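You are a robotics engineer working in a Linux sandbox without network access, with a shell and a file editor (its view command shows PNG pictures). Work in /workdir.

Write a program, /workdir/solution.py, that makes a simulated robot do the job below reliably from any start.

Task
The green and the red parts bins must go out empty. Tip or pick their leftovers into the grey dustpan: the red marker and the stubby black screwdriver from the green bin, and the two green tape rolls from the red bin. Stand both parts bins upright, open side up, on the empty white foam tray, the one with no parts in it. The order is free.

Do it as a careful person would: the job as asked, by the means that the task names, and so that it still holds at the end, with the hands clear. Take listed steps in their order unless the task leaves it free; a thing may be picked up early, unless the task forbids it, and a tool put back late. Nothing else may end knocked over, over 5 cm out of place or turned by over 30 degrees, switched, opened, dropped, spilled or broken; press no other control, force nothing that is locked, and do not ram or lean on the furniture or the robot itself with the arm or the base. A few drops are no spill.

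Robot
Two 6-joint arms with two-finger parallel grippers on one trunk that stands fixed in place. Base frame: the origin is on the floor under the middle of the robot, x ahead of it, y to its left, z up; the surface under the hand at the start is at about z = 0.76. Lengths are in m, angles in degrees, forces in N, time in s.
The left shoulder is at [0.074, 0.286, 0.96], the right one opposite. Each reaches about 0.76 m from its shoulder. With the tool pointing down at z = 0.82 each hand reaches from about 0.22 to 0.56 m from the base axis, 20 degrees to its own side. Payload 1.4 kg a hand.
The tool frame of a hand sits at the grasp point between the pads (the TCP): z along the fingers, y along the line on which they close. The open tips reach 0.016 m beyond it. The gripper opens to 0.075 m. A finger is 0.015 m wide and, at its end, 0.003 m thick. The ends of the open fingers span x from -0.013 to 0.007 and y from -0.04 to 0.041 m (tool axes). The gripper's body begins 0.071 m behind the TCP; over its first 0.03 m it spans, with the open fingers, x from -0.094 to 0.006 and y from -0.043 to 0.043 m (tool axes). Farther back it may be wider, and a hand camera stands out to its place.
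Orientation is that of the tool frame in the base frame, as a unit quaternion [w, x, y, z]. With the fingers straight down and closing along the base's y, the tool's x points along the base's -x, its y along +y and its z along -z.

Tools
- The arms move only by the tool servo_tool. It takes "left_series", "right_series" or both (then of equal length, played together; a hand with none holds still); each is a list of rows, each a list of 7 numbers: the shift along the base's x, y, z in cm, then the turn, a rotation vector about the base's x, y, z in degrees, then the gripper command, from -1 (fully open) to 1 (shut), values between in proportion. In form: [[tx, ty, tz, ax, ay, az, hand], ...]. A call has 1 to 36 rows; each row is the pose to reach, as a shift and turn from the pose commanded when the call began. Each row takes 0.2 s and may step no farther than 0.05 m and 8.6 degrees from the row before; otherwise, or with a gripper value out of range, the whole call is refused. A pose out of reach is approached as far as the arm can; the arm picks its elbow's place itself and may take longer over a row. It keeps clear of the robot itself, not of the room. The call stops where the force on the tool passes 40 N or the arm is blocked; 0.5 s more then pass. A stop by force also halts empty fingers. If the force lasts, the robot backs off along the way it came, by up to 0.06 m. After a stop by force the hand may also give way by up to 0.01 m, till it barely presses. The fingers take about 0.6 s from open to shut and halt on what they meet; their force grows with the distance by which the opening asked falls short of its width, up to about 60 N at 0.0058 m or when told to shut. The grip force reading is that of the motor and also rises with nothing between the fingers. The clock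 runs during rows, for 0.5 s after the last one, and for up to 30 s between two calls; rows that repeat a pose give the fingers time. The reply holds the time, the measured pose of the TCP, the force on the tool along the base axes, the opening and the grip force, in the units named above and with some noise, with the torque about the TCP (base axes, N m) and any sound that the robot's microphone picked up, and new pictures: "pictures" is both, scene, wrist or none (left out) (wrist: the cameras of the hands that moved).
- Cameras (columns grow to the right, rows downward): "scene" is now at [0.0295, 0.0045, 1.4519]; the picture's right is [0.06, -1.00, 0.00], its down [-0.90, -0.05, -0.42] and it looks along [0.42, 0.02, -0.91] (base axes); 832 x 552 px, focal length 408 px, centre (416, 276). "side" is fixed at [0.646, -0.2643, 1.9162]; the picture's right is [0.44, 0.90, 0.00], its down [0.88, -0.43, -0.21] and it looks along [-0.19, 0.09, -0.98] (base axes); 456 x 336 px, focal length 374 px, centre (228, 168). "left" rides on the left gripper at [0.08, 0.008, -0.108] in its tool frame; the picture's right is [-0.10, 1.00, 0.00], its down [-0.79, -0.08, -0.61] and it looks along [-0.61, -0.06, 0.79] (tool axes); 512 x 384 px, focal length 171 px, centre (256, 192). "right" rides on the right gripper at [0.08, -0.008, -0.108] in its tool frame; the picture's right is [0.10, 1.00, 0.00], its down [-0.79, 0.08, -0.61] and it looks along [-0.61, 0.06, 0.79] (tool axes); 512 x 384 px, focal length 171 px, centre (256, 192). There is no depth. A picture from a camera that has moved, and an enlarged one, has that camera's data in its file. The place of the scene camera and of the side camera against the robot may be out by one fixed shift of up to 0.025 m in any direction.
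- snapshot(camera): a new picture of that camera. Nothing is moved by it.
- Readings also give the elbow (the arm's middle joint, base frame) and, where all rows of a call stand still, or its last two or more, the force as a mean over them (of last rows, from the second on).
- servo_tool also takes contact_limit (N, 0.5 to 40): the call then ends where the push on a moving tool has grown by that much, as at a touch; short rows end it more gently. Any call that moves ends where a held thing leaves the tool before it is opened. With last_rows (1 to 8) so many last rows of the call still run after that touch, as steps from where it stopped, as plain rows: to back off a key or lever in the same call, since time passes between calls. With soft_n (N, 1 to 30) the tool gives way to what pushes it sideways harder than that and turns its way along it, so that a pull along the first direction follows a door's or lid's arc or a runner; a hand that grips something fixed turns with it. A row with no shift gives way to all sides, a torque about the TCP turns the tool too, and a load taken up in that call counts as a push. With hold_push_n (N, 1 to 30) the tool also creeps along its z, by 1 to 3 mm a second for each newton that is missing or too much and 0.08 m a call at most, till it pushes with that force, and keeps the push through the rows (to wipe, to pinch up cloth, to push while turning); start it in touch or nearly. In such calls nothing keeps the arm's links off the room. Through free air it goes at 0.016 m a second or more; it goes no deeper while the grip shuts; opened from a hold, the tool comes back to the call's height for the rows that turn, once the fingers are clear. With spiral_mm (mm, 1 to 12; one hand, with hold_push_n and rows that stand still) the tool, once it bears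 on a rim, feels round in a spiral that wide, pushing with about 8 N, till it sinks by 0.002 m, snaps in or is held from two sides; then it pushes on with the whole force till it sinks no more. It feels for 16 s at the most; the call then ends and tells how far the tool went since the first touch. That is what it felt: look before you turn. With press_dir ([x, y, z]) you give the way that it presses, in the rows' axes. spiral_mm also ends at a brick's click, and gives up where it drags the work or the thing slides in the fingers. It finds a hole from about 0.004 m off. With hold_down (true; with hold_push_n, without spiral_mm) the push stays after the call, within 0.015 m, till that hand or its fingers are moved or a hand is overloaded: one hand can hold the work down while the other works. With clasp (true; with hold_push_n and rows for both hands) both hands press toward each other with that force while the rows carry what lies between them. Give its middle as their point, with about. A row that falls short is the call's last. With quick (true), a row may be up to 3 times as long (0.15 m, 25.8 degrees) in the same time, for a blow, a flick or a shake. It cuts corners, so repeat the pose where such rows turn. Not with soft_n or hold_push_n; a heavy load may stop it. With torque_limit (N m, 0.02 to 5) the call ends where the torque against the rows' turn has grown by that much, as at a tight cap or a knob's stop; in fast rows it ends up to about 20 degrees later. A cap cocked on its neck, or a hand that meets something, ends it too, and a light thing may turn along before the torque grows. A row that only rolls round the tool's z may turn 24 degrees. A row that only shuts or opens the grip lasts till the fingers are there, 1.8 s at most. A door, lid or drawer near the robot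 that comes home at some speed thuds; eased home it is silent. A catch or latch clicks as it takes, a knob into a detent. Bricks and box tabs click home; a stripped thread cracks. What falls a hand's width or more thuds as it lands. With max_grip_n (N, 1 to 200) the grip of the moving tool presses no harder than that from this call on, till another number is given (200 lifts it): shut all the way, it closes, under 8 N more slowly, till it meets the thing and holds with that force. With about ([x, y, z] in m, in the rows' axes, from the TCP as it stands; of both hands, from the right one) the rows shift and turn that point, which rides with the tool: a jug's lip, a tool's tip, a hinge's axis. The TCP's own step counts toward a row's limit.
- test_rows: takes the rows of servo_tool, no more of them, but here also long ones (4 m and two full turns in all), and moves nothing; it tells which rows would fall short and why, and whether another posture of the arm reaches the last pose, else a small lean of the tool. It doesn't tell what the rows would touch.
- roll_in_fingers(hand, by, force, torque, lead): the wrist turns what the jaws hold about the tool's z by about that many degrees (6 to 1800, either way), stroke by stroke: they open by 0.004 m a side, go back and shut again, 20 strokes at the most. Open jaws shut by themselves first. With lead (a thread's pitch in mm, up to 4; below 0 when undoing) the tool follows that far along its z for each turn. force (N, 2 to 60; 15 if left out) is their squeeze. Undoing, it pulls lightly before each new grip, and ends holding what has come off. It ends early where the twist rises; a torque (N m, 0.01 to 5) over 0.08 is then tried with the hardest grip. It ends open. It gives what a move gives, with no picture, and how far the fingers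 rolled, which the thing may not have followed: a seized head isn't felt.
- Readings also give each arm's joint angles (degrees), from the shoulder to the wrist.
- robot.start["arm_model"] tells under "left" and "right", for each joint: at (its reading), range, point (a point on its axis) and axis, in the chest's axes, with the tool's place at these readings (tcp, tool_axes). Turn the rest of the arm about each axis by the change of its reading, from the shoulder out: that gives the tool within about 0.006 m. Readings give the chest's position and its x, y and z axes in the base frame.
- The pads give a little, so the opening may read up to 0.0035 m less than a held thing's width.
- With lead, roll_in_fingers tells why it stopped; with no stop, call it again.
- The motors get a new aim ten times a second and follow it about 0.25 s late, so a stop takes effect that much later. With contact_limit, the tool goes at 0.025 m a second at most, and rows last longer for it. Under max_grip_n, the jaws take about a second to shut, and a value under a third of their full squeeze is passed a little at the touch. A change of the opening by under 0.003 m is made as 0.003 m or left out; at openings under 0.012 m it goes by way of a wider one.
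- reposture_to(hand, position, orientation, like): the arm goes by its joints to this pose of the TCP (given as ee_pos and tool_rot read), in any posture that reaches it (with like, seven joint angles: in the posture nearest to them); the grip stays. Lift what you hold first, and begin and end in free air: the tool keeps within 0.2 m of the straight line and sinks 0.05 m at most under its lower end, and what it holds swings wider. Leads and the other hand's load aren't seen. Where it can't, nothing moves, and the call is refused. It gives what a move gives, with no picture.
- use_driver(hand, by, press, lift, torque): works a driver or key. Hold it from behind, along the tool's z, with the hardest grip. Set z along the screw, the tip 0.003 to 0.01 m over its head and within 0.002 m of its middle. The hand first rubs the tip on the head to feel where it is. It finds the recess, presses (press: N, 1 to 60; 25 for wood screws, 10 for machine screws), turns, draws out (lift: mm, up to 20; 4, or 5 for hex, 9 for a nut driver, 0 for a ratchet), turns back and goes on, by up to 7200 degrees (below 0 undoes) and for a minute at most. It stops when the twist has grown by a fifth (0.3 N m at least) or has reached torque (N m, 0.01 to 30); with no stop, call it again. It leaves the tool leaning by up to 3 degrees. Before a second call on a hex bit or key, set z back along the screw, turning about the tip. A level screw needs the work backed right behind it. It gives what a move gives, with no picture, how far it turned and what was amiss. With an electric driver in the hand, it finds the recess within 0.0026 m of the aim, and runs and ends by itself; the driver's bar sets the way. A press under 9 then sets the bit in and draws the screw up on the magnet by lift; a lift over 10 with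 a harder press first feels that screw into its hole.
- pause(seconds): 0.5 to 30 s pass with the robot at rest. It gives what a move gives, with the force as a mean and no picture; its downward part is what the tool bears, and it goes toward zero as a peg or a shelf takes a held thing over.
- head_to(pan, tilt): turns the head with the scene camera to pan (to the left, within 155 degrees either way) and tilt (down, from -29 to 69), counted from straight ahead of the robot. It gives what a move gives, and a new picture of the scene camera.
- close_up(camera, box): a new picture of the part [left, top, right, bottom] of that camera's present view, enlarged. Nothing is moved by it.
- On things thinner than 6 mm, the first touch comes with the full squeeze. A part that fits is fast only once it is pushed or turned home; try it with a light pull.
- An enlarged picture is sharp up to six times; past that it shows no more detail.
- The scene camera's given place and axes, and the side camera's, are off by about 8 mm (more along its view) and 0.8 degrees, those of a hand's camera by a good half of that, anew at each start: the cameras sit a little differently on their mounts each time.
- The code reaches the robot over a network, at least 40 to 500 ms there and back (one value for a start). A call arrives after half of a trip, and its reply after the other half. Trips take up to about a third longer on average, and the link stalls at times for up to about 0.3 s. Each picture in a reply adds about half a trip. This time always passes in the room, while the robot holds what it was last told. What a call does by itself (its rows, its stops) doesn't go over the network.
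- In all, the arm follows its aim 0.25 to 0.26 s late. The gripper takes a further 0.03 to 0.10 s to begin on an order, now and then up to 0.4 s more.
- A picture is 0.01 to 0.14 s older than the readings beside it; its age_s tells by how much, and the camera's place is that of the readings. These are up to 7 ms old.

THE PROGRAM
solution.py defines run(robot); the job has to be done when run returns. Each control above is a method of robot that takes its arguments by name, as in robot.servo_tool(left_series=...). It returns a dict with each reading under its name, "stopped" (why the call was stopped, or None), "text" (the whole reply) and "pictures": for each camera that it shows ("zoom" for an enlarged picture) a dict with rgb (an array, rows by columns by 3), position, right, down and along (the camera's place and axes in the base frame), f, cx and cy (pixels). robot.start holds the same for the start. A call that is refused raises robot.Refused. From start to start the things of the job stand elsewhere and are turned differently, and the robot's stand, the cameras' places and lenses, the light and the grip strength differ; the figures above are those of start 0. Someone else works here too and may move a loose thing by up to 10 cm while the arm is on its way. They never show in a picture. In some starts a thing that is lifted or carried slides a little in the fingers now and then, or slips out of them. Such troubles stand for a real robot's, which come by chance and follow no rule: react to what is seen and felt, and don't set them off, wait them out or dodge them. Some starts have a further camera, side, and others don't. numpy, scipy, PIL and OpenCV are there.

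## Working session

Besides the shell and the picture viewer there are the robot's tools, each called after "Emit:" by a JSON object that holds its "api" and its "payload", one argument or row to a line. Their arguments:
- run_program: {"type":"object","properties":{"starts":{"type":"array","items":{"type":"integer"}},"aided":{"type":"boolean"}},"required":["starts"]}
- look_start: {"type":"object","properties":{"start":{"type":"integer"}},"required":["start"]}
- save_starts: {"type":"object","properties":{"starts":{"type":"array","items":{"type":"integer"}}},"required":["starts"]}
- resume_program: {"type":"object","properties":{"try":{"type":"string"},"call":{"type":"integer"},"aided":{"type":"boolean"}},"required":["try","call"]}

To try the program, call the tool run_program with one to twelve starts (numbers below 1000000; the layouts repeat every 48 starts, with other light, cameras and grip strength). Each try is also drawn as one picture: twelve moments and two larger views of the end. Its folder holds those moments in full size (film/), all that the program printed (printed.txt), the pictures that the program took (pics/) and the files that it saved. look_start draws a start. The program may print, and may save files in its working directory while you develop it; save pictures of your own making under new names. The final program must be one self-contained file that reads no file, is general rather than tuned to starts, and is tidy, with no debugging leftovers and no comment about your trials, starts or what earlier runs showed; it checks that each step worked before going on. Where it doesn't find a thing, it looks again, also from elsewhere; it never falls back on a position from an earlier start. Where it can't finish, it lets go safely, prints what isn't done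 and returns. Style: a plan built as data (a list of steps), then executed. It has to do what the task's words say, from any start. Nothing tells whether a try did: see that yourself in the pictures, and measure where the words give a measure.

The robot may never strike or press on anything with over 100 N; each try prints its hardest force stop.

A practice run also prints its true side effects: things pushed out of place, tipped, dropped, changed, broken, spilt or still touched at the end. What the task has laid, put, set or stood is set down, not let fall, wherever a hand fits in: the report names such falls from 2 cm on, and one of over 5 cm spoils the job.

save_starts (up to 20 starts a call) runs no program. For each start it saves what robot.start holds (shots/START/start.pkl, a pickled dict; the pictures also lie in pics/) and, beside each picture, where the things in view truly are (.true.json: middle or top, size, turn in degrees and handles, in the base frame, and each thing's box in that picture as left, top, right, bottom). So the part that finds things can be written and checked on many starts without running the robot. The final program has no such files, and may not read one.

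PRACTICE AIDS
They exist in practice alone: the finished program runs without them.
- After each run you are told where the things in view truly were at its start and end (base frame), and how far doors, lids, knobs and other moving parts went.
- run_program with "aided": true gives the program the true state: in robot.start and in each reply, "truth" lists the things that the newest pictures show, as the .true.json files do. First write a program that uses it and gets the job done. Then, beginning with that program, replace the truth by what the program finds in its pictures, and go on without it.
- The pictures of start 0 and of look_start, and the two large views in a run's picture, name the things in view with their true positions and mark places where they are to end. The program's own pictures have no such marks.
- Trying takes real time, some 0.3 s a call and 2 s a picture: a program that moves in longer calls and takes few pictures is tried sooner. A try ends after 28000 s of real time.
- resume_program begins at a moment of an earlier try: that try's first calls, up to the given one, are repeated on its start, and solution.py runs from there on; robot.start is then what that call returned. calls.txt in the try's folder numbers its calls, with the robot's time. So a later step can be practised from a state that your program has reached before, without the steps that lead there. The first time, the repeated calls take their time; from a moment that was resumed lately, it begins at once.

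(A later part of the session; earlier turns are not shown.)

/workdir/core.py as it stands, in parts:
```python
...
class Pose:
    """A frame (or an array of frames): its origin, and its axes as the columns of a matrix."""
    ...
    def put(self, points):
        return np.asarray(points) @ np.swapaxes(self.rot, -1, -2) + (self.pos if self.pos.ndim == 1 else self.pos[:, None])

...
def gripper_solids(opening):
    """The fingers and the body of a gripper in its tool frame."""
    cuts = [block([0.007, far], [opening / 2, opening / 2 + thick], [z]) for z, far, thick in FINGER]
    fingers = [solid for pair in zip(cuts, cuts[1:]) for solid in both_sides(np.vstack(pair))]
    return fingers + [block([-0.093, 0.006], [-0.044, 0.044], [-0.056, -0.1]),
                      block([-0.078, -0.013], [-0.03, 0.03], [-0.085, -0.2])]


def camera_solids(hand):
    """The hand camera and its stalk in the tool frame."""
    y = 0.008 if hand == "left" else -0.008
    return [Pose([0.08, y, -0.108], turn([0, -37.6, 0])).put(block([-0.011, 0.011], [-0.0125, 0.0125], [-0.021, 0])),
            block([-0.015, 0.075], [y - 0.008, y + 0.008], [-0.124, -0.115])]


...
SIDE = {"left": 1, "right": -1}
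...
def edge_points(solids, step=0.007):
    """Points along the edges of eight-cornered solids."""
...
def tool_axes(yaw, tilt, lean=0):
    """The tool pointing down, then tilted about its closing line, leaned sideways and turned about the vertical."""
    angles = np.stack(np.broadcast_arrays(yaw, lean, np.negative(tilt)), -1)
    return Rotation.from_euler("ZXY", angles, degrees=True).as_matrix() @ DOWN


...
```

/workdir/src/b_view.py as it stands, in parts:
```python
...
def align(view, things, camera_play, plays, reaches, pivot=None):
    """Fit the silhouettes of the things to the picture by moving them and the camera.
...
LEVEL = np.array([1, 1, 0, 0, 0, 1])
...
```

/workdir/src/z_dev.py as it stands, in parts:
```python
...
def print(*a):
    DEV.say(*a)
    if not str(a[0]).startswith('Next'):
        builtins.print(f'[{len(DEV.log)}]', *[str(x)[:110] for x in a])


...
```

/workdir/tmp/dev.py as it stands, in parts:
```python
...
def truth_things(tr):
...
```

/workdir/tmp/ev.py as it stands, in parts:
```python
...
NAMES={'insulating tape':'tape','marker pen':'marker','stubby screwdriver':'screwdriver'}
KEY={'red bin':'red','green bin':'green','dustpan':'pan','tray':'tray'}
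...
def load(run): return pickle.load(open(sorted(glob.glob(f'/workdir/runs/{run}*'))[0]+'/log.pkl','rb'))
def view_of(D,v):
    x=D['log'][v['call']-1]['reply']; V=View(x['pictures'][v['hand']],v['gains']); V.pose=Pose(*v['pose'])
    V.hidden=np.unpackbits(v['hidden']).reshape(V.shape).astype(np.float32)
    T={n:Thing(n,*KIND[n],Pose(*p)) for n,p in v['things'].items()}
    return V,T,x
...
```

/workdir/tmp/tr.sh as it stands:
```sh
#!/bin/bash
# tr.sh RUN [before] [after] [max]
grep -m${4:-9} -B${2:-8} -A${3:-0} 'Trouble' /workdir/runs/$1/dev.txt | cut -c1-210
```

Emit:
{"api": "run_program", "payload": {
  "starts": [18,22,23,24,25,26,27,28,29,63],
  "aided": true
}}

```text
start 18: the program ran to its end; ended at 440 s after 226 calls; force stops 0; side effects: none; picture: runs/013_start18/film.png
truly, at the start (base frame, m): stubby screwdriver middle [0.445, -0.07, 0.78], turned -90.0 degrees; dustpan middle [0.482, 0.363, 0.792], turned 0.0 degrees; marker pen middle [0.53, -0.07, 0.773], turned 0.0 degrees; insulating tape middle [0.524, 0.125, 0.773], turned -101.0 degrees; insulating tape middle [0.622, 0.105, 0.773], turned -101.0 degrees; green parts bin middle [0.51, -0.07, 0.822], turned -90.0 degrees; side base tray top [0.56, -0.37, 0.78], turned -90.0 degrees; red reject bin middle [0.573, 0.115, 0.822], turned -101.0 degrees; side base tray middle [0.56, -0.37, 0.774], turned -90.0 degrees
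truly, at the end (base frame, m): stubby screwdriver middle [0.534, 0.293, 0.78], turned 2.0 degrees; dustpan middle [0.482, 0.363, 0.792], turned 0.0 degrees; marker pen middle [0.535, 0.344, 0.773], turned 0.0 degrees; insulating tape middle [0.503, 0.415, 0.773], turned -89.0 degrees; insulating tape middle [0.569, 0.417, 0.774], turned -89.0 degrees; green parts bin middle [0.532, -0.286, 0.842], turned -90.0 degrees; side base tray top [0.56, -0.37, 0.779], turned -90.0 degrees; red reject bin middle [0.554, -0.462, 0.842], turned -91.0 degrees; side base tray middle [0.56, -0.37, 0.774], turned -90.0 degrees
truly, parts that move: tester's power switch turns from -12 (shut) to 12 (open) degrees: -12 at the start, -12 to -12 on the way, -12 at the end; green test button slides from 0 (shut) to 3 (open) mm: -0 at the start, -0 to -0 on the way, -0 at the end; bench scale tare button slides from 0 (shut) to 2 (open) mm: -0 at the start, -0 to -0 on the way, -0 at the end; screwdriver bit turns from 0 (shut) to 360 (open) degrees: -0 at the start, -0 to -0 on the way, -0 at the end; screwdriver trigger turns from 0 (shut) to 5 (open) degrees: -0 at the start, -0 to -0 on the way, -0 at the end
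[226] All done.
[226] END pics 54 cpu 33

start 22: the program ran to its end; ended at 428 s after 200 calls; force stops 0; side effects: none; picture: runs/013_start22/film.png
truly, at the start (base frame, m): stubby screwdriver middle [0.349, -0.153, 0.78], turned -92.0 degrees; dustpan middle [0.432, 0.262, 0.792], turned 0.0 degrees; marker pen middle [0.434, -0.157, 0.773], turned -2.0 degrees; insulating tape middle [0.454, 0.037, 0.773], turned -99.0 degrees; insulating tape middle [0.552, 0.021, 0.773], turned -99.0 degrees; green parts bin middle [0.414, -0.156, 0.822], turned -92.0 degrees; side base tray top [0.51, -0.47, 0.78], turned -90.0 degrees; red reject bin middle [0.503, 0.029, 0.822], turned -99.0 degrees; side base tray middle [0.51, -0.47, 0.774], turned -90.0 degrees
truly, at the end (base frame, m): stubby screwdriver middle [0.484, 0.193, 0.78], turned 0.0 degrees; dustpan middle [0.432, 0.262, 0.792], turned 0.0 degrees; marker pen middle [0.485, 0.246, 0.773], turned 14.0 degrees; insulating tape middle [0.523, 0.318, 0.774], turned -91.0 degrees; insulating tape middle [0.454, 0.308, 0.773], turned -90.0 degrees; green parts bin middle [0.486, -0.387, 0.842], turned -90.0 degrees; side base tray top [0.51, -0.47, 0.779], turned -90.0 degrees; red reject bin middle [0.473, -0.554, 0.842], turned -90.0 degrees; side base tray middle [0.51, -0.47, 0.774], turned -90.0 degrees; tester's power switch middle [0.68, 0.55, 0.81], turned to -12.0 degrees (shut -12.0, open 12.0); green test button middle [0.68, 0.59, 0.812], slid to -0.0 (shut 0.0, open 0.003)
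truly, parts that move: tester's power switch turns from -12 (shut) to 12 (open) degrees: -12 at the start, -12 to -12 on the way, -12 at the end; green test button slides from 0 (shut) to 3 (open) mm: -0 at the start, -0 to -0 on the way, -0 at the end; screwdriver trigger turns from 0 (shut) to 5 (open) degrees: -0 at the start, -0 to -0 on the way, -0 at the end; screwdriver bit turns from 0 (shut) to 360 (open) degrees: -0 at the start, -0 to -0 on the way, -0 at the end
[200] All done.
[200] END pics 53 cpu 28

start 23: the program ran to its end; ended at 484 s after 229 calls; force stops 0; side effects: none; picture: runs/013_start23/film.png
truly, at the start (base frame, m): stubby screwdriver middle [0.445, -0.17, 0.78], turned -90.0 degrees; dustpan middle [0.482, 0.262, 0.792], turned 0.0 degrees; marker pen middle [0.53, -0.17, 0.773], turned 0.0 degrees; insulating tape middle [0.497, 0.004, 0.773], turned -82.0 degrees; insulating tape middle [0.595, 0.018, 0.773], turned -82.0 degrees; green parts bin middle [0.51, -0.17, 0.822], turned -90.0 degrees; side base tray top [0.56, -0.47, 0.78], turned -90.0 degrees; red reject bin middle [0.546, 0.011, 0.822], turned -82.0 degrees
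truly, at the end (base frame, m): stubby screwdriver middle [0.532, 0.193, 0.78], turned -1.0 degrees; dustpan middle [0.483, 0.262, 0.792], turned 0.0 degrees; marker pen middle [0.537, 0.247, 0.773], turned 15.0 degrees; insulating tape middle [0.504, 0.311, 0.773], turned -87.0 degrees; insulating tape middle [0.574, 0.314, 0.774], turned -89.0 degrees; green parts bin middle [0.56, -0.387, 0.842], turned -90.0 degrees; side base tray top [0.56, -0.47, 0.779], turned -90.0 degrees; red reject bin middle [0.526, -0.554, 0.842], turned -90.0 degrees; side base tray middle [0.56, -0.47, 0.774], turned -90.0 degrees
truly, parts that move: tester's power switch turns from -12 (shut) to 12 (open) degrees: -12 at the start, -12 to -12 on the way, -12 at the end; green test button slides from 0 (shut) to 3 (open) mm: -0 at the start, -0 to -0 on the way, -0 at the end; bench scale tare button slides from 0 (shut) to 2 (open) mm: -0 at the start, -0 to -0 on the way, -0 at the end; screwdriver bit turns from 0 (shut) to 360 (open) degrees: -0 at the start, -0 to -0 on the way, -0 at the end; screwdriver trigger turns from 0 (shut) to 5 (open) degrees: -0 at the start, -0 to -0 on the way, -0 at the end
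[229] All done.
[229] END pics 58 cpu 43

start 24: the program ran to its end; ended at 417 s after 195 calls; force stops 0; side effects: none; picture: runs/013_start24/film.png
truly, at the start (base frame, m): stubby screwdriver middle [0.556, -0.072, 0.78], turned 87.0 degrees; dustpan middle [0.433, 0.362, 0.792], turned 0.0 degrees; marker pen middle [0.471, -0.067, 0.773], turned 177.0 degrees; insulating tape middle [0.504, 0.131, 0.773], turned 91.0 degrees; insulating tape middle [0.404, 0.129, 0.773], turned 91.0 degrees; green parts bin middle [0.491, -0.068, 0.822], turned 87.0 degrees; side base tray top [0.51, -0.37, 0.78], turned -90.0 degrees; red reject bin middle [0.454, 0.13, 0.822], turned 91.0 degrees; side base tray middle [0.51, -0.37, 0.774], turned -90.0 degrees
truly, at the end (base frame, m): stubby screwdriver middle [0.482, 0.295, 0.78], turned -2.0 degrees; dustpan middle [0.433, 0.362, 0.792], turned 0.0 degrees; marker pen middle [0.48, 0.348, 0.773], turned -180.0 degrees; insulating tape middle [0.453, 0.413, 0.773], turned 90.0 degrees; insulating tape middle [0.526, 0.417, 0.774], turned 93.0 degrees; green parts bin middle [0.502, -0.273, 0.842], turned 89.0 degrees; side base tray top [0.51, -0.37, 0.779], turned -90.0 degrees; red reject bin middle [0.502, -0.455, 0.842], turned 88.0 degrees; side base tray middle [0.51, -0.37, 0.774], turned -90.0 degrees
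truly, parts that move: tester's power switch turns from -12 (shut) to 12 (open) degrees: -12 at the start, -12 to -12 on the way, -12 at the end; green test button slides from 0 (shut) to 3 (open) mm: -0 at the start, -0 to -0 on the way, -0 at the end; bench scale tare button slides from 0 (shut) to 2 (open) mm: -0 at the start, -0 to -0 on the way, -0 at the end; screwdriver bit turns from 0 (shut) to 360 (open) degrees: -0 at the start, -0 to -0 on the way, -0 at the end; screwdriver trigger turns from 0 (shut) to 5 (open) degrees: -0 at the start, -0 to -0 on the way, -0 at the end
[195] All done.
[195] END pics 48 cpu 28

start 25: the program ran to its end; ended at 532 s after 234 calls; force stops 0; side effects: none; picture: runs/013_start25/film.png
truly, at the start (base frame, m): stubby screwdriver middle [0.345, -0.07, 0.78], turned -90.0 degrees; dustpan middle [0.383, 0.362, 0.792], turned 0.0 degrees; marker pen middle [0.43, -0.07, 0.773], turned 0.0 degrees; insulating tape middle [0.38, 0.141, 0.773], turned -100.0 degrees; insulating tape middle [0.478, 0.123, 0.773], turned -100.0 degrees; green parts bin middle [0.41, -0.07, 0.822], turned -90.0 degrees; side base tray top [0.46, -0.37, 0.78], turned -90.0 degrees; red reject bin middle [0.429, 0.132, 0.822], turned -100.0 degrees; side base tray middle [0.46, -0.37, 0.774], turned -90.0 degrees
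truly, at the end (base frame, m): stubby screwdriver middle [0.434, 0.291, 0.78], turned 6.0 degrees; dustpan middle [0.383, 0.362, 0.792], turned 0.0 degrees; marker pen middle [0.43, 0.34, 0.773], turned 14.0 degrees; insulating tape middle [0.474, 0.418, 0.774], turned -87.0 degrees; insulating tape middle [0.409, 0.409, 0.773], turned -90.0 degrees; green parts bin middle [0.442, -0.289, 0.842], turned -89.0 degrees; side base tray top [0.46, -0.37, 0.779], turned -90.0 degrees; red reject bin middle [0.431, -0.456, 0.842], turned -91.0 degrees; side base tray middle [0.46, -0.37, 0.774], turned -90.0 degrees; tester's power switch middle [0.63, 0.65, 0.81], turned to -12.0 degrees (shut -12.0, open 12.0); power supply plug middle [0.68, 0.502, 0.805], turned -90.0 degrees; green test button middle [0.63, 0.69, 0.812], slid to -0.0 (shut 0.0, open 0.003); finished base middle [0.643, -0.643, 0.833], turned 179.0 degrees; finished base middle [0.644, -0.665, 0.833], turned 179.0 degrees; finished base middle [0.643, -0.687, 0.833], turned 179.0 degrees
truly, parts that move: tester's power switch turns from -12 (shut) to 12 (open) degrees: -12 at the start, -12 to -12 on the way, -12 at the end; green test button slides from 0 (shut) to 3 (open) mm: -0 at the start, -0 to -0 on the way, -0 at the end; bench scale tare button slides from 0 (shut) to 2 (open) mm: -0 at the start, -0 to -0 on the way, -0 at the end; screwdriver trigger turns from 0 (shut) to 5 (open) degrees: -0 at the start, -0 to -0 on the way, -0 at the end; screwdriver bit turns from 0 (shut) to 360 (open) degrees: -0 at the start, -0 to -0 on the way, -0 at the end
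[64] Trouble: a pose is out of reach
[85] Trouble: a pose is out of reach
[111] Trouble: a pose is out of reach
[234] All done.
[234] END pics 58 cpu 27

start 26: the program ran to its end; ended at 458 s after 216 calls; force stops 0; side effects: none; picture: runs/013_start26/film.png
truly, at the start (base frame, m): stubby screwdriver middle [0.395, -0.12, 0.78], turned -90.0 degrees; dustpan middle [0.432, 0.312, 0.792], turned 0.0 degrees; marker pen middle [0.48, -0.12, 0.773], turned 0.0 degrees; insulating tape middle [0.574, 0.087, 0.773], turned 87.0 degrees; insulating tape middle [0.474, 0.093, 0.773], turned 87.0 degrees; green parts bin middle [0.46, -0.12, 0.822], turned -90.0 degrees; side base tray top [0.51, -0.42, 0.78], turned -90.0 degrees; red reject bin middle [0.524, 0.09, 0.822], turned 87.0 degrees; side base tray middle [0.51, -0.42, 0.774], turned -90.0 degrees
truly, at the end (base frame, m): stubby screwdriver middle [0.481, 0.239, 0.78], turned -3.0 degrees; dustpan middle [0.433, 0.312, 0.792], turned 0.0 degrees; marker pen middle [0.486, 0.294, 0.772], turned 15.0 degrees; insulating tape middle [0.452, 0.357, 0.773], turned 89.0 degrees; insulating tape middle [0.522, 0.37, 0.774], turned 90.0 degrees; green parts bin middle [0.483, -0.338, 0.842], turned -90.0 degrees; side base tray top [0.51, -0.42, 0.779], turned -90.0 degrees; red reject bin middle [0.473, -0.5, 0.842], turned 91.0 degrees; side base tray middle [0.51, -0.42, 0.774], turned -90.0 degrees; tester's power switch middle [0.68, 0.6, 0.81], turned to -12.0 degrees (shut -12.0, open 12.0); green test button middle [0.68, 0.64, 0.812], slid to -0.0 (shut 0.0, open 0.003)
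truly, parts that move: tester's power switch turns from -12 (shut) to 12 (open) degrees: -12 at the start, -12 to -12 on the way, -12 at the end; green test button slides from 0 (shut) to 3 (open) mm: -0 at the start, -0 to -0 on the way, -0 at the end; bench scale tare button slides from 0 (shut) to 2 (open) mm: -0 at the start, -0 to -0 on the way, -0 at the end; screwdriver bit turns from 0 (shut) to 360 (open) degrees: -0 at the start, -0 to -0 on the way, -0 at the end; screwdriver trigger turns from 0 (shut) to 5 (open) degrees: -0 at the start, -0 to -0 on the way, -0 at the end
[216] All done.
[216] END pics 55 cpu 31

start 27: the program ran to its end; ended at 493 s after 225 calls; force stops 0; side effects: side tray was pushed out of place; picture: runs/013_start27/film.png
truly, at the start (base frame, m): stubby screwdriver middle [0.345, -0.12, 0.78], turned -90.0 degrees; dustpan middle [0.382, 0.312, 0.792], turned 0.0 degrees; marker pen middle [0.43, -0.12, 0.773], turned 0.0 degrees; insulating tape middle [0.498, 0.085, 0.773], turned 104.0 degrees; insulating tape middle [0.4, 0.061, 0.773], turned 104.0 degrees; green parts bin middle [0.41, -0.12, 0.822], turned -90.0 degrees; side base tray top [0.46, -0.42, 0.78], turned -90.0 degrees; red reject bin middle [0.449, 0.073, 0.822], turned 104.0 degrees; side base tray middle [0.46, -0.42, 0.774], turned -90.0 degrees
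truly, at the end (base frame, m): stubby screwdriver middle [0.42, 0.246, 0.78], turned 158.0 degrees; dustpan middle [0.383, 0.312, 0.792], turned 0.0 degrees; marker pen middle [0.442, 0.284, 0.772], turned -24.0 degrees; insulating tape middle [0.407, 0.36, 0.773], turned 84.0 degrees; insulating tape middle [0.476, 0.369, 0.774], turned -175.0 degrees; green parts bin middle [0.443, -0.388, 0.842], turned -77.0 degrees; side base tray top [0.475, -0.483, 0.779], turned -78.0 degrees; red reject bin middle [0.47, -0.587, 0.842], turned 100.0 degrees; side base tray middle [0.475, -0.483, 0.774], turned -78.0 degrees; tester's power switch middle [0.63, 0.6, 0.81], turned to -12.0 degrees (shut -12.0, open 12.0); green test button middle [0.63, 0.64, 0.812], slid to -0.0 (shut 0.0, open 0.003); power supply plug middle [0.68, 0.452, 0.805], turned -90.0 degrees; speaker tester middle [0.65, 0.66, 0.79], turned -90.0 degrees
truly, parts that move: tester's power switch turns from -12 (shut) to 12 (open) degrees: -12 at the start, -12 to -12 on the way, -12 at the end; green test button slides from 0 (shut) to 3 (open) mm: -0 at the start, -0 to -0 on the way, -0 at the end; bench scale tare button slides from 0 (shut) to 2 (open) mm: -0 at the start, -0 to -0 on the way, -0 at the end; screwdriver trigger turns from 0 (shut) to 5 (open) degrees: -0 at the start, -0 to -0 on the way, -0 at the end; screwdriver bit turns from 0 (shut) to 360 (open) degrees: -0 at the start, -0 to -0 on the way, -0 at the end
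[41] Trouble: the fingers missed the tape
[81] Trouble: the right arm stopped: stopped in row 21 (right hand): the held thing left the tool; the commanded pose is now
[225] All done.
[225] END pics 60 cpu 39

start 28: the program ran to its end; ended at 463 s after 214 calls; force stops 0; side effects: none; picture: runs/013_start28/film.png
truly, at the start (base frame, m): stubby screwdriver middle [0.345, -0.07, 0.78], turned -90.0 degrees; dustpan middle [0.383, 0.362, 0.792], turned 0.0 degrees; marker pen middle [0.43, -0.07, 0.773], turned 0.0 degrees; insulating tape middle [0.489, 0.111, 0.773], turned 76.0 degrees; insulating tape middle [0.393, 0.135, 0.773], turned 76.0 degrees; green parts bin middle [0.41, -0.07, 0.822], turned -90.0 degrees; side base tray top [0.46, -0.37, 0.78], turned -90.0 degrees; red reject bin middle [0.441, 0.123, 0.822], turned 76.0 degrees; side base tray middle [0.46, -0.37, 0.774], turned -90.0 degrees
truly, at the end (base frame, m): stubby screwdriver middle [0.432, 0.293, 0.78], turned 1.0 degrees; dustpan middle [0.383, 0.362, 0.792], turned 0.0 degrees; marker pen middle [0.432, 0.342, 0.773], turned 15.0 degrees; insulating tape middle [0.4, 0.415, 0.773], turned 90.0 degrees; insulating tape middle [0.475, 0.417, 0.774], turned 85.0 degrees; green parts bin middle [0.441, -0.288, 0.842], turned -90.0 degrees; side base tray top [0.46, -0.37, 0.779], turned -90.0 degrees; red reject bin middle [0.428, -0.458, 0.842], turned 89.0 degrees; side base tray middle [0.46, -0.37, 0.774], turned -90.0 degrees; tester's power switch middle [0.63, 0.65, 0.81], turned to -12.0 degrees (shut -12.0, open 12.0); power supply plug middle [0.68, 0.502, 0.805], turned -90.0 degrees; green test button middle [0.63, 0.69, 0.812],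 slid to -0.0 (shut 0.0, open 0.003); finished base middle [0.643, -0.643, 0.833], turned 179.0 degrees; finished base middle [0.644, -0.665, 0.833], turned 179.0 degrees
truly, parts that move: tester's power switch turns from -12 (shut) to 12 (open) degrees: -12 at the start, -12 to -12 on the way, -12 at the end; green test button slides from 0 (shut) to 3 (open) mm: -0 at the start, -0 to -0 on the way, -0 at the end; bench scale tare button slides from 0 (shut) to 2 (open) mm: -0 at the start, -0 to -0 on the way, -0 at the end; screwdriver trigger turns from 0 (shut) to 5 (open) degrees: -0 at the start, -0 to -0 on the way, -0 at the end; screwdriver bit turns from 0 (shut) to 360 (open) degrees: -0 at the start, -0 to -0 on the way, -0 at the end
[65] Trouble: a pose is out of reach
[87] Trouble: a pose is out of reach
[214] All done.
[214] END pics 52 cpu 24

start 29: the program ran to its end; ended at 465 s after 209 calls; force stops 0; side effects: none; picture: runs/013_start29/film.png
truly, at the start (base frame, m): stubby screwdriver middle [0.423, -0.169, 0.78], turned 82.0 degrees; dustpan middle [0.382, 0.262, 0.792], turned 0.0 degrees; marker pen middle [0.339, -0.157, 0.773], turned 172.0 degrees; insulating tape middle [0.497, 0.035, 0.773], turned 90.0 degrees; insulating tape middle [0.397, 0.035, 0.773], turned 90.0 degrees; green parts bin middle [0.359, -0.16, 0.822], turned 82.0 degrees; side base tray top [0.46, -0.47, 0.78], turned -90.0 degrees; red reject bin middle [0.447, 0.035, 0.822], turned 90.0 degrees; side base tray middle [0.46, -0.47, 0.774], turned -90.0 degrees
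truly, at the end (base frame, m): stubby screwdriver middle [0.443, 0.193, 0.78], turned 3.0 degrees; dustpan middle [0.382, 0.262, 0.792], turned 0.0 degrees; marker pen middle [0.429, 0.247, 0.773], turned -179.0 degrees; insulating tape middle [0.405, 0.312, 0.773], turned 89.0 degrees; insulating tape middle [0.481, 0.317, 0.775], turned 90.0 degrees; green parts bin middle [0.46, -0.383, 0.842], turned 90.0 degrees; side base tray top [0.46, -0.47, 0.779], turned -90.0 degrees; red reject bin middle [0.42, -0.55, 0.842], turned 92.0 degrees; side base tray middle [0.46, -0.47, 0.774], turned -90.0 degrees; tester's power switch middle [0.63, 0.55, 0.81], turned to -12.0 degrees (shut -12.0, open 12.0); green test button middle [0.63, 0.59, 0.812], slid to -0.0 (shut 0.0, open 0.003); power supply plug middle [0.68, 0.402, 0.805], turned -90.0 degrees; speaker tester middle [0.65, 0.61, 0.79], turned -90.0 degrees
truly, parts that move: tester's power switch turns from -12 (shut) to 12 (open) degrees: -12 at the start, -12 to -12 on the way, -12 at the end; green test button slides from 0 (shut) to 3 (open) mm: -0 at the start, -0 to -0 on the way, -0 at the end; bench scale tare button slides from 0 (shut) to 2 (open) mm: -0 at the start, -0 to -0 on the way, -0 at the end; screwdriver bit turns from 0 (shut) to 360 (open) degrees: -0 at the start, -0 to -0 on the way, -0 at the end; screwdriver trigger turns from 0 (shut) to 5 (open) degrees: -0 at the start, -0 to -0 on the way, -0 at the end
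[209] All done.
[209] END pics 50 cpu 31

start 63: the program ran to its end; ended at 464 s after 206 calls; force stops 0; side effects: none; picture: runs/013_start63/film.png
truly, at the start (base frame, m): stubby screwdriver middle [0.395, -0.07, 0.78], turned -90.0 degrees; dustpan middle [0.433, 0.362, 0.792], turned 0.0 degrees; marker pen middle [0.48, -0.07, 0.773], turned 0.0 degrees; insulating tape middle [0.589, 0.117, 0.773], turned 92.0 degrees; insulating tape middle [0.489, 0.115, 0.773], turned 92.0 degrees; green parts bin middle [0.46, -0.07, 0.822], turned -90.0 degrees; side base tray top [0.51, -0.37, 0.78], turned -90.0 degrees; red reject bin middle [0.539, 0.116, 0.822], turned 92.0 degrees; side base tray middle [0.51, -0.37, 0.774], turned -90.0 degrees
truly, at the end (base frame, m): stubby screwdriver middle [0.484, 0.287, 0.78], turned 4.0 degrees; dustpan middle [0.433, 0.362, 0.792], turned 0.0 degrees; marker pen middle [0.486, 0.346, 0.773], turned 15.0 degrees; insulating tape middle [0.453, 0.415, 0.773], turned 90.0 degrees; insulating tape middle [0.524, 0.42, 0.774], turned 93.0 degrees; green parts bin middle [0.488, -0.291, 0.842], turned -89.0 degrees; side base tray top [0.51, -0.37, 0.779], turned -90.0 degrees; red reject bin middle [0.501, -0.456, 0.842], turned 88.0 degrees; side base tray middle [0.51, -0.37, 0.774], turned -90.0 degrees
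truly, parts that move: tester's power switch turns from -12 (shut) to 12 (open) degrees: -12 at the start, -12 to -12 on the way, -12 at the end; green test button slides from 0 (shut) to 3 (open) mm: -0 at the start, -0 to -0 on the way, -0 at the end; screwdriver bit turns from 0 (shut) to 360 (open) degrees: -0 at the start, -0 to -0 on the way, -0 at the end; screwdriver trigger turns from 0 (shut) to 5 (open) degrees: -0 at the start, -0 to -0 on the way, -0 at the end
[206] All done.
[206] END pics 54 cpu 32
```

```bash
cd /workdir; awk '/red bin onto/{f=1} f' runs/013_start27/dev.txt | head -34 | cut -c1-210; echo; tmp/tr.sh 013_start25 10 4 1; cd tmp; python3 - <<'E'
from ev import *
D=load('013_start27')
for k in range(74,112):
    c=D['log'][k-1]; r=c['reply']; print(k,c['name'][:5],r['t'],r['right_ee_pos'],r['right_width'],r['right_contact_force'],[(t['name'][:4],t['centre'],t.get('yaw'),t.get('tilt')) for t in r.get('truth',[]) if t['name'] in('red reject bin','side base tray') and 'centre' in t and t['centre'][0]<.7],[l for l in r['text'].split('\n') if 'heard' in l])
E
```

```text
Next: the red bin onto the tray
   carry red bin 1.9 right [ 0.    -0.073  0.105] 0.018 [-0.028 -0.09   0.02 ] -2.649862921098219e-17
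  [71] look red 0.83/110 gre 0.96/84 dus 1.00/14 d [-4.5 -5.  -2.1] [-0.6  0.9  0.9]
   settle [ 0.0002 -0.0002 -0.0004] 0.2
  [74] look red 0.86/132 gre 0.88/111 dus 1.00/5 d [ 0.5 -2.5 -0.5] [-0.1 -0.2 -0.2]
   settle [ 0.0003  0.0005 -0.001 ] 0.1
   lower None [-0.0005  0.0008  0.0024] [-0.7, 0.2, 2.7]
   width 0.0029
  [80] watch tra 0.71/7 red 0.84/122 gre 0.91/43 dus 1.00/71 d [  2.   -1.6 -16.4] [-0.1  6.4 -0. ]
  [81] !! [] stopped in row 21 (right hand): the held thing left the tool; the commanded pose is now the measured one
Trouble: the right arm stopped: stopped in row 21 (right hand): the held thing left the tool; the commanded pose is now the measured one
   search tray 0.76
   search red bin 0.93
   search green bin 0.92
  [83] survey tra 0.96/83 red 1.00/81 gre 0.85/52 dus 0.92/118 | tra 0.480,-0.484,13 red 0.413,-0.039,12 gre 0.406,-0.200,-168 dus 0.379,0.304,1 edge 0.272
  [84]   dus/ta 0.027,0.047,0 s0.87 | dus/ta 0.095,0.056,0 s0.84 | gre/ma -0.018,0.036,-179 s0.98 | gre/sc 0.063,0.028,101 s0.77 |
Next: the red bin onto the tray
   carry red bin 1.3 right [0.    0.073 0.105] 0.03 [-0.028 -0.09   0.02 ] 1.0698642628008552e-15
  [87] look red 1.00/104 gre 0.96/23 dus 0.99/139 d [ 2.1  0.4 -1.2] [-0.1  0.4  0.2]
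   settle [ 0.0002 -0.0008  0.0007] 0.1
  [92] look red 0.99/104 gre 0.91/23 dus 1.00/137 d [-0.   0.1 -0.4] [-0.  -0.1 -0. ]
   settle [-0.0008 -0.001   0.0003] 0.2
   lower None [-0.0002 -0.0007  0.0016] [-0.8, 0.1, 2.1]
   width 0.0029
  [97] watch tra 0.79/71 red 0.71/28 d [1.1 3.  0.4] [0.3 0.2 0. ]
  [100] watch tra 0.90/91 red 0.80/104 gre 0.57/168 d [ 0.3 -0.6 -2.8] [-0.3 -3.4  1.1]
   settle [-0.0006 -0.0002  0.0012] 0.5
  [102] watch tra 0.90/96 red 0.89/94 gre 0.64/146 d [-2.5  5.6 -2.3] [ 0.1 -1.9  0.5]
   settle [-0.      0.0015 -0.003 ] 0.3
   lower None [ 0.0039 -0.0065  0.001 ] [0.0, 0.4, -0.6]
   search red bin 0.89
  [112] survey tra 0.95/58 red 0.59/88 gre 0.81/72 dus 0.92/118 | tra 0.480,-0.485,12 red 0.479,-0.587,8 gre 0.406,-0.203,-170 dus 0.379,0.304,1 edge 0.272
  [113]   dus/ta 0.027,0.047,0 s0.87 | dus/ta 0.095,0.055,0 s0.84 | gre/ma -0.019,0.033,-177 s0.98 | gre/sc 0.062,0.026,101 s0.75 |
Next: the marker into the dustpan

  [48]   dus/ta 0.028,0.047,0 s0.88 | dus/ta 0.093,0.056,0 s0.85 | gre/ma -0.020,0.000,180 s0.97 | gre/sc 0.068,0.005,87 s0.86 |
Next: the red bin onto the tray
   carry red bin 2.2 right [0.04  0.073 0.105] 0.03 [-0.028 -0.09   0.02 ] 180.0
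  [51] look tra 0.89/19 red 0.92/143 gre 0.96/81 dus 0.92/12 d [-11.8   8.3   1.3] [ 1.2 -1.  -1.6]
   settle [-0.0012 -0.0004 -0.0022] 0.6
  [56] look tra 0.93/14 red 0.97/92 gre 0.96/76 d [-0.1 -1.8  0.4] [ 0.1 -0.4 -0. ]
   settle [ 0.      0.0005 -0.0009] 0.3
   lower None [-0.0005 -0.0021 -0.0016] [-4.4, -6.6, 0.7]
   width 0.0029
  [64] watch tra 0.99/90 red 1.00/51 gre 0.67/3 dus 0.98/62 d [-1.4 -4.5 -3.7] [ 0.3 -1.6 -0.2]
Trouble: a pose is out of reach
   lower None [-0.0079 -0.0062  0.0042] [-0.2, -0.9, -1.1]
   lower None [0.0005 0.0006 0.0024] [-5.4, -6.3, -2.5]
   search red bin 0.93
  [73] survey tra 0.97/107 red 0.98/84 gre 0.98/103 dus 0.85/112 | tra 0.459,-0.370,1 red 0.421,0.132,171 gre 0.405,-0.068,-179 dus 0.369,0.362,1 edge 0.260
74 servo 171.1 [0.4695, 0.0015, 0.9146] 0.0184 [-0.5, -2.1, -1.3] [('red ', [0.449, 0.073, 0.822], 104.0, 0)] []
75 servo 172.2 [0.4685, 0.0028, 0.9146] 0.0184 [3.9, 3.7, 0.6] [('red ', [0.449, 0.073, 0.822], 104.0, 0)] []
76 servo 175.1 [0.4677, 0.0031, 0.87] 0.0184 [-0.7, 0.2, 2.7] [('red ', [0.449, 0.073, 0.822], 104.0, 0)] []
77 servo 177.3 [0.4675, 0.0041, 0.8698] 0.0029 [-1.5, -0.8, 1.4] [('red ', [0.448, 0.072, 0.823], 105.0, 0)] []
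78 servo 180.6 [0.465, -0.0054, 1.0042] 0.0022 [-4.8, -4.5, -6.3] [('red ', [0.443, 0.057, 0.921], 105.0, 5)] []
79 servo 181.8 [0.4675, 0.0017, 1.0168] 0.0022 [-2.5, -2.9, -6.0] [('red ', [0.448, 0.066, 0.935], 105.0, 4)] []Traceback (most recent call last):
  File "<stdin>", line 4, in <module>
KeyError: 't'
```

View /workdir/runs/013_start27/film.png

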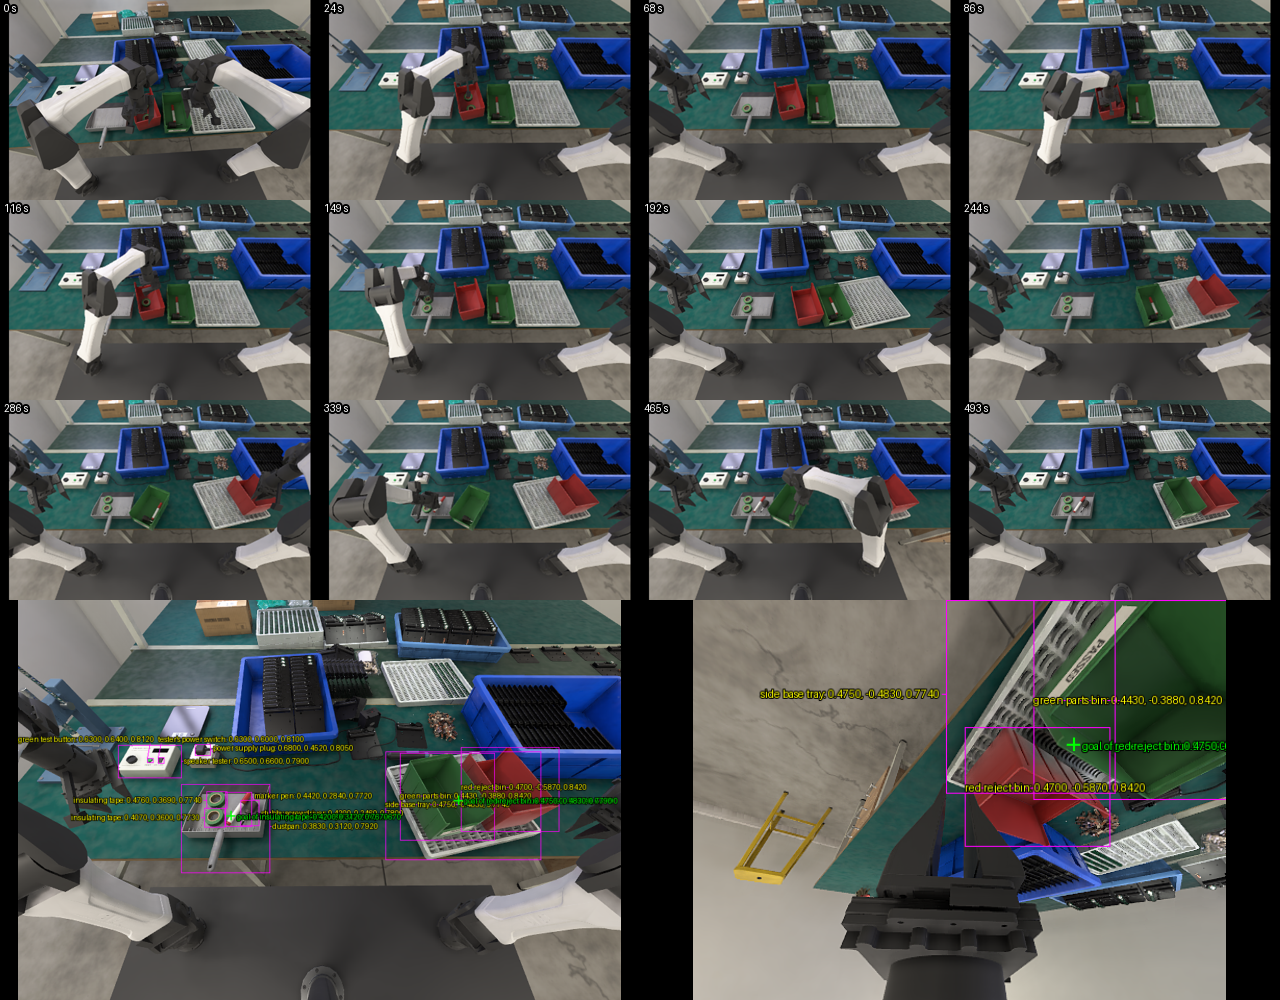

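```bash
cd /workdir/tmp; cat > sl.py <<'E'
from ev import *
# in-hand slide of everything carried: change of the thing's centre in the tool frame since the grip
for run in sum([sorted(glob.glob(f'/workdir/runs/{r}*')) for r in sys.argv[1:]],[]):
    D=pickle.load(open(run+'/log.pkl','rb')); held={}; out=[]
    for k,c in enumerate(D['log'],1):
        r=c['reply']
        if 'left_width' not in r: continue
        for h in SIDE:
            w,x,y,z=r[h+'_tool_rot']; tool=Pose(r[h+'_ee_pos'],Rotation.from_quat([x,y,z,w]).as_matrix())
            on=r[h+'_grasp_force']>5 and r[h+'_width']>.0012
            tr=[t for t in r.get('truth',[]) if 'centre' in t and (t['name'] in NAMES or 'bin' in t['name'])]
            if on and h not in held:
                tr=[t for t in tr if ('bin' in t['name'])==(r[h+'_width']<.006)]
                if tr:
                    t=min(tr,key=lambda t:np.linalg.norm(t['centre']-tool.pos)); held[h]=[t['name'],tool.pos[2]-t['centre'][2],k,r[h+'_grasp_force'],[],tool.pos[2]]
            elif on:
                tr=[t for t in tr if t['name']==held[h][0]]
                if tr:
                    t=min(tr,key=lambda t:np.linalg.norm(t['centre']-tool.pos)); held[h][4].append((round(1000*(tool.pos[2]-t['centre'][2]-held[h][1])),t.get('tilt'),r[h+'_width'],tool.pos[2]-held[h][5]))
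            elif h in held:
                n,_,k0,f,L,_=held.pop(h)
                if L and (max(abs(a[0]) for a in L)>9 or 'left the tool' in (r['stopped'] or '')): out.append(f"   {n[:5]}@{k0}-{k} f{f:.0f} up{max(a[3] for a in L):.2f} {'SLIP' if r['stopped'] else ''} "+' '.join(f'{a[0]}/{a[1]}' for a in L)+f' w {min(a[2] for a in L)}')
                elif not L and r['stopped']: out.append(f'   {n[:5]}@{k0} SLIP at once')
    if out: print(run[-11:]); print('\n'.join(out))
E
python3 sl.py 010 011 012 013
```

```text
/010_start6
   red r@102-115 f53 up0.13  10/6 6/5 4/3 4/2 2/1 2/1 2/1 2/1 w 0.0027
/010_start8
   red r@84-97 f57 up0.13  10/6 -4/6 3/1 4/0 4/0 3/1 2/1 3/1 2/1 w 0.0027
/011_start2
   red r@70-84 f60 up0.13  11/6 1/6 6/1 6/0 6/0 7/1 6/1 6/2 6/1 7/1 w 0.0027
/011_start3
   stubb@150-154 f21 up0.14 SLIP 1/1 -2/2 -2/2 w 0.0337
/011_start4
   insul@34-48 f21 up0.14 SLIP 17/1 14/2 15/2 15/1 15/1 15/1 15/2 15/2 13/1 9/0 3/0 2/0 w 0.0599
   red r@88-101 f53 up0.13  24/4 21/6 22/3 25/2 22/3 24/2 22/3 23/3 22/2 w 0.0027
   stubb@185-187 f21 up0.12 SLIP 15/30 w 0.0334
   green@201-215 f53 up0.07  13/4 3/5 5/3 7/2 8/1 7/2 7/1 7/2 7/2 7/1 w 0.0029
/011_start7
   insul@18 SLIP at once
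   red r@98-111 f55 up0.14  4/4 1/7 9/2 9/2 11/2 10/2 11/1 11/1 12/1 w 0.0029
012_start12
   red r@60-73 f57 up0.15  5/4 3/2 -10/5 -4/2 -4/2 -3/2 -3/2 -1/2 -1/3 w 0.0029
   green@176-192 f57 up0.06  8/3 13/1 13/5 13/6 12/6 11/6 10/5 10/4 9/4 7/2 6/2 8/2 w 0.0029
012_start17
   red r@129-143 f54 up0.15  4/5 2/1 -15/9 -6/3 -6/3 -4/3 -4/3 -5/3 -5/3 -5/3 w 0.0027
012_start18
   insul@58 SLIP at once
   marke@155 SLIP at once
012_start20
   red r@74-88 f57 up0.14  7/5 4/2 -17/8 -14/6 -11/3 -11/3 -10/3 -10/3 -10/3 -10/3 w 0.0027
013_start23
   red r@89-103 f50 up0.15  8/6 3/2 20/7 22/7 26/1 26/1 26/1 27/1 26/1 26/2 w 0.0029
013_start27
   red r@77-81 f58 up0.15 SLIP 36/5 35/4 w 0.0022
013_start29
   stubb@171-180 f22 up0.13  1/2 2/1 -10/4 -10/4 -11/1 -11/1 -11/2 -12/1 w 0.036
013_start63
   red r@83-95 f54 up0.14  12/6 9/2 4/4 7/4 6/1 4/3 4/3 3/3 w 0.0029
```

```bash
cd /workdir/tmp; cat > wz.py <<'E'
from ev import *
from multiprocessing import Pool
PL=[[.015,.015,.006,4,4,4],[.012,.012,.02,4,4,4],[.008,.008,.02,3,3,4],[.008,.008,.02,1.5,3,4]]
def one(run):
    out=[]; D=pickle.load(open(run+'/log.pkl','rb')); rng=np.random.default_rng(1); T0={}
    for v in D['views']:
        x=D['log'][v['call']-1]['reply']; TT=truth_things(x.get('truth',[])); T0.update(TT)
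        if v['tag']!='watch': continue
        V,T,x=view_of(D,v)
        n=min(('red bin','green bin'),key=lambda n:np.linalg.norm(T[n].pose.pos+[0,0,.1]-v['prior'][0]))
        if KEY[n] not in TT or TT[KEY[n]].pose.pos[2]<.785: continue
        tp=TT[KEY[n]].pose; off=(T['tray'].pose.pos-T0['tray'].pose.pos)*[1,1,0]
        first={k:t.pose for k,t in T.items()}
        for slide in (0,.035):
            e=rng.normal(0,.005,2); res=[]
            for pl in PL:
                for k in T: T[k].pose=first[k]
                T[n].pose=Pose(tp.pos+off+[*e,slide],tp.rot); things=list(T.values())
                align(V,things,np.zeros(6),[np.array(pl) if t is T[n] else LEVEL*[.004,.004,0,0,0,1] for t in things],[44,36,28,20,14,8,5,3,3])
                res.append([*(T[n].pose.put([0,0,.0625])-tp.pos-[0,0,.0625]-off),T[n].match,T[n].seen])
            out.append((slide,res,f'{run[-11:]}:{v["call"]}'))
    return out
runs=sum([sorted(glob.glob(f'/workdir/runs/{r}*')) for r in sys.argv[1:]],[])
O=sum(Pool(2).map(one,runs),[])
for slide in (0,.035):
    a=np.array([r for s,r,_ in O if s==slide]); print('slide',slide,len(a),'seen<40:',(a[:,0,4]<40).sum()); a=a[a[:,0,4]>=40]
    for k,pl in enumerate(PL):
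        print('  ',pl,'x',np.percentile(a[:,k,0]*1000,[2,50,98]).round(),'y',np.percentile(a[:,k,1]*1000,[2,50,98]).round(),'z',np.percentile(a[:,k,2]*1000,[2,10,50,90,98]).round(),'match',np.percentile(a[:,k,3],[2,50]).round(2))
E
time OMP_NUM_THREADS=1 python3 wz.py 012 013
python3 - <<'E'
from dev import *
for tilt in (10,18,25,30,35):
    s=''
    for depth in (.02,.03,.035,.04,.045):
        pose=Pose([[0,.073,.125-depth]],tool_axes(np.array([0.]),np.array([tilt])))
        pts=edge_points(gripper_solids(.018)[-2:]+camera_solids('right'))
        s+=f' {depth}: {(pose.put(pts)[0][:,2].min()-.125)*1000:.0f}'
    print(tilt,s)
E
```

```text
slide 0 137 seen<40: 21
   [0.015, 0.015, 0.006, 4, 4, 4] x [-6.  6. 29.] y [-11.  -1.   4.] z [-16. -12.  -2.   2.   2.] match [0.51 0.83]
   [0.012, 0.012, 0.02, 4, 4, 4] x [-5.  7. 21.] y [-13.  -1.   8.] z [-17. -15.  -5.  17.  20.] match [0.51 0.82]
   [0.008, 0.008, 0.02, 3, 3, 4] x [-5.  6. 16.] y [-13.  -1.  10.] z [-17. -15.  -6.  22.  26.] match [0.53 0.83]
   [0.008, 0.008, 0.02, 1.5, 3, 4] x [-5.  6. 16.] y [-12.  -1.  10.] z [-17. -14.  -5.  22.  27.] match [0.5  0.83]
slide 0.035 137 seen<40: 21
   [0.015, 0.015, 0.006, 4, 4, 4] x [-25.  -0.  14.] y [-17.   1.  22.] z [-6.  1. 31. 35. 35.] match [0.47 0.72]
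   [0.012, 0.012, 0.02, 4, 4, 4] x [-9.  6. 14.] y [-13.  -2.  15.] z [-17. -13.   2.  36.  39.] match [0.47 0.81]
   [0.008, 0.008, 0.02, 3, 3, 4] x [-7.  6. 13.] y [-13.  -2.  15.] z [-17. -12.   1.  35.  40.] match [0.49 0.81]
   [0.008, 0.008, 0.02, 1.5, 3, 4] x [-7.  6. 13.] y [-13.  -2.  15.] z [-17. -12.   3.  34.  40.] match [0.48 0.81]
10  0.02: 34 0.03: 24 0.035: 19 0.04: 14 0.045: 9
18  0.02: 31 0.03: 21 0.035: 16 0.04: 11 0.045: 6
25  0.02: 28 0.03: 18 0.035: 13 0.04: 8 0.045: 3
30  0.02: 24 0.03: 14 0.035: 9 0.04: 4 0.045: -1
35  0.02: 13 0.03: 3 0.035: -2 0.04: -7 0.045: -12
real	0m28.983s
user	0m53.693s
sys	0m0.724s
```

```bash
cd /workdir; cat > solution.py <<'E'
import pickle
def run(robot):
    r = robot.snapshot(camera="right")
    z = robot.pause(seconds=0.5)
    pickle.dump((r, z), open("shot.pkl", "wb"))
E
sed -n 86,104p runs/013_start23/calls.txt | cut -c1-100
```

```text
86 186.4 s servo_tool
87 187.4 s servo_tool
88 190.3 s servo_tool
89 192.5 s servo_tool
90 196.0 s servo_tool
91 197.4 s servo_tool
92 197.6 s close_up
93 204.9 s servo_tool
94 206.0 s servo_tool
95 206.1 s close_up
96 208.3 s servo_tool
97 209.4 s servo_tool
98 210.5 s servo_tool
99 211.6 s servo_tool
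100 211.7 s close_up
101 213.3 s servo_tool
102 215.2 s servo_tool
103 216.7 s servo_tool
104 217.9 s servo_tool
```

Emit:
{"api": "resume_program", "payload": {
  "try": "013_start27",
  "call": 79,
  "aided": true
}}

```text
start 27: the program ran to its end; ended at 183 s after 2 calls; force stops 0; side effects: reject bin is still touched; picture: runs/014_start27/film.png
truly, at the start (base frame, m): stubby screwdriver middle [0.345, -0.12, 0.78], turned -90.0 degrees; dustpan middle [0.382, 0.312, 0.792], turned 0.0 degrees; marker pen middle [0.43, -0.12, 0.773], turned 0.0 degrees; insulating tape middle [0.498, 0.085, 0.773], turned 104.0 degrees; insulating tape middle [0.4, 0.061, 0.773], turned 104.0 degrees; green parts bin middle [0.41, -0.12, 0.822], turned -90.0 degrees; side base tray top [0.46, -0.42, 0.78], turned -90.0 degrees; red reject bin middle [0.449, 0.073, 0.822], turned 104.0 degrees; side base tray middle [0.46, -0.42, 0.774], turned -90.0 degrees
truly, at the end (base frame, m): stubby screwdriver middle [0.345, -0.12, 0.78], turned -90.0 degrees; dustpan middle [0.383, 0.312, 0.792], turned 0.0 degrees; marker pen middle [0.43, -0.12, 0.773], turned 0.0 degrees; insulating tape middle [0.407, 0.36, 0.773], turned 84.0 degrees; insulating tape middle [0.476, 0.369, 0.774], turned -175.0 degrees; green parts bin middle [0.41, -0.12, 0.822], turned -90.0 degrees; side base tray top [0.46, -0.42, 0.78], turned -90.0 degrees; red reject bin middle [0.448, 0.066, 0.935], turned 105.0 degrees; power supply cord middle [0.69, 0.094, 0.768]; tester's power switch middle [0.63, 0.6, 0.81], turned to -12.0 degrees (shut -12.0, open 12.0); green test button middle [0.63, 0.64, 0.812], slid to -0.0 (shut 0.0, open 0.003); power supply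 plug middle [0.68, 0.452, 0.805], turned -90.0 degrees; base cover middle [0.752, -0.187, 0.782], turned -82.0 degrees; base cover middle [0.75, -0.185, 0.769], turned -84.0 degrees; speaker tester middle [0.65, 0.66, 0.79], turned -90.0 degrees
truly, parts that move: tester's power switch turns from -12 (shut) to 12 (open) degrees: -12 at the start, -12 to -12 on the way, -12 at the end; green test button slides from 0 (shut) to 3 (open) mm: -0 at the start, -0 to -0 on the way, -0 at the end
```

Emit:
{"api": "resume_program", "payload": {
  "try": "013_start23",
  "call": 89,
  "aided": true
}}

```text
start 23: the program ran to its end; ended at 194 s after 2 calls; force stops 0; side effects: reject bin is still touched; picture: runs/015_start23/film.png
truly, at the start (base frame, m): stubby screwdriver middle [0.445, -0.17, 0.78], turned -90.0 degrees; dustpan middle [0.482, 0.262, 0.792], turned 0.0 degrees; marker pen middle [0.53, -0.17, 0.773], turned 0.0 degrees; insulating tape middle [0.497, 0.004, 0.773], turned -82.0 degrees; insulating tape middle [0.595, 0.018, 0.773], turned -82.0 degrees; green parts bin middle [0.51, -0.17, 0.822], turned -90.0 degrees; side base tray top [0.56, -0.47, 0.78], turned -90.0 degrees; red reject bin middle [0.546, 0.011, 0.822], turned -82.0 degrees
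truly, at the end (base frame, m): stubby screwdriver middle [0.445, -0.17, 0.78], turned -90.0 degrees; dustpan middle [0.482, 0.262, 0.792], turned 0.0 degrees; marker pen middle [0.53, -0.17, 0.773], turned 0.0 degrees; insulating tape middle [0.504, 0.311, 0.773], turned -87.0 degrees; insulating tape middle [0.574, 0.314, 0.774], turned -89.0 degrees; green parts bin middle [0.51, -0.17, 0.822], turned -90.0 degrees; side base tray top [0.56, -0.47, 0.78], turned -90.0 degrees; red reject bin middle [0.482, 0.039, 0.822], turned -89.0 degrees; power supply cord middle [0.79, 0.044, 0.768]
truly, parts that move: tester's power switch turns from -12 (shut) to 12 (open) degrees: -12 at the start, -12 to -12 on the way, -12 at the end; green test button slides from 0 (shut) to 3 (open) mm: -0 at the start, -0 to -0 on the way, -0 at the end
```

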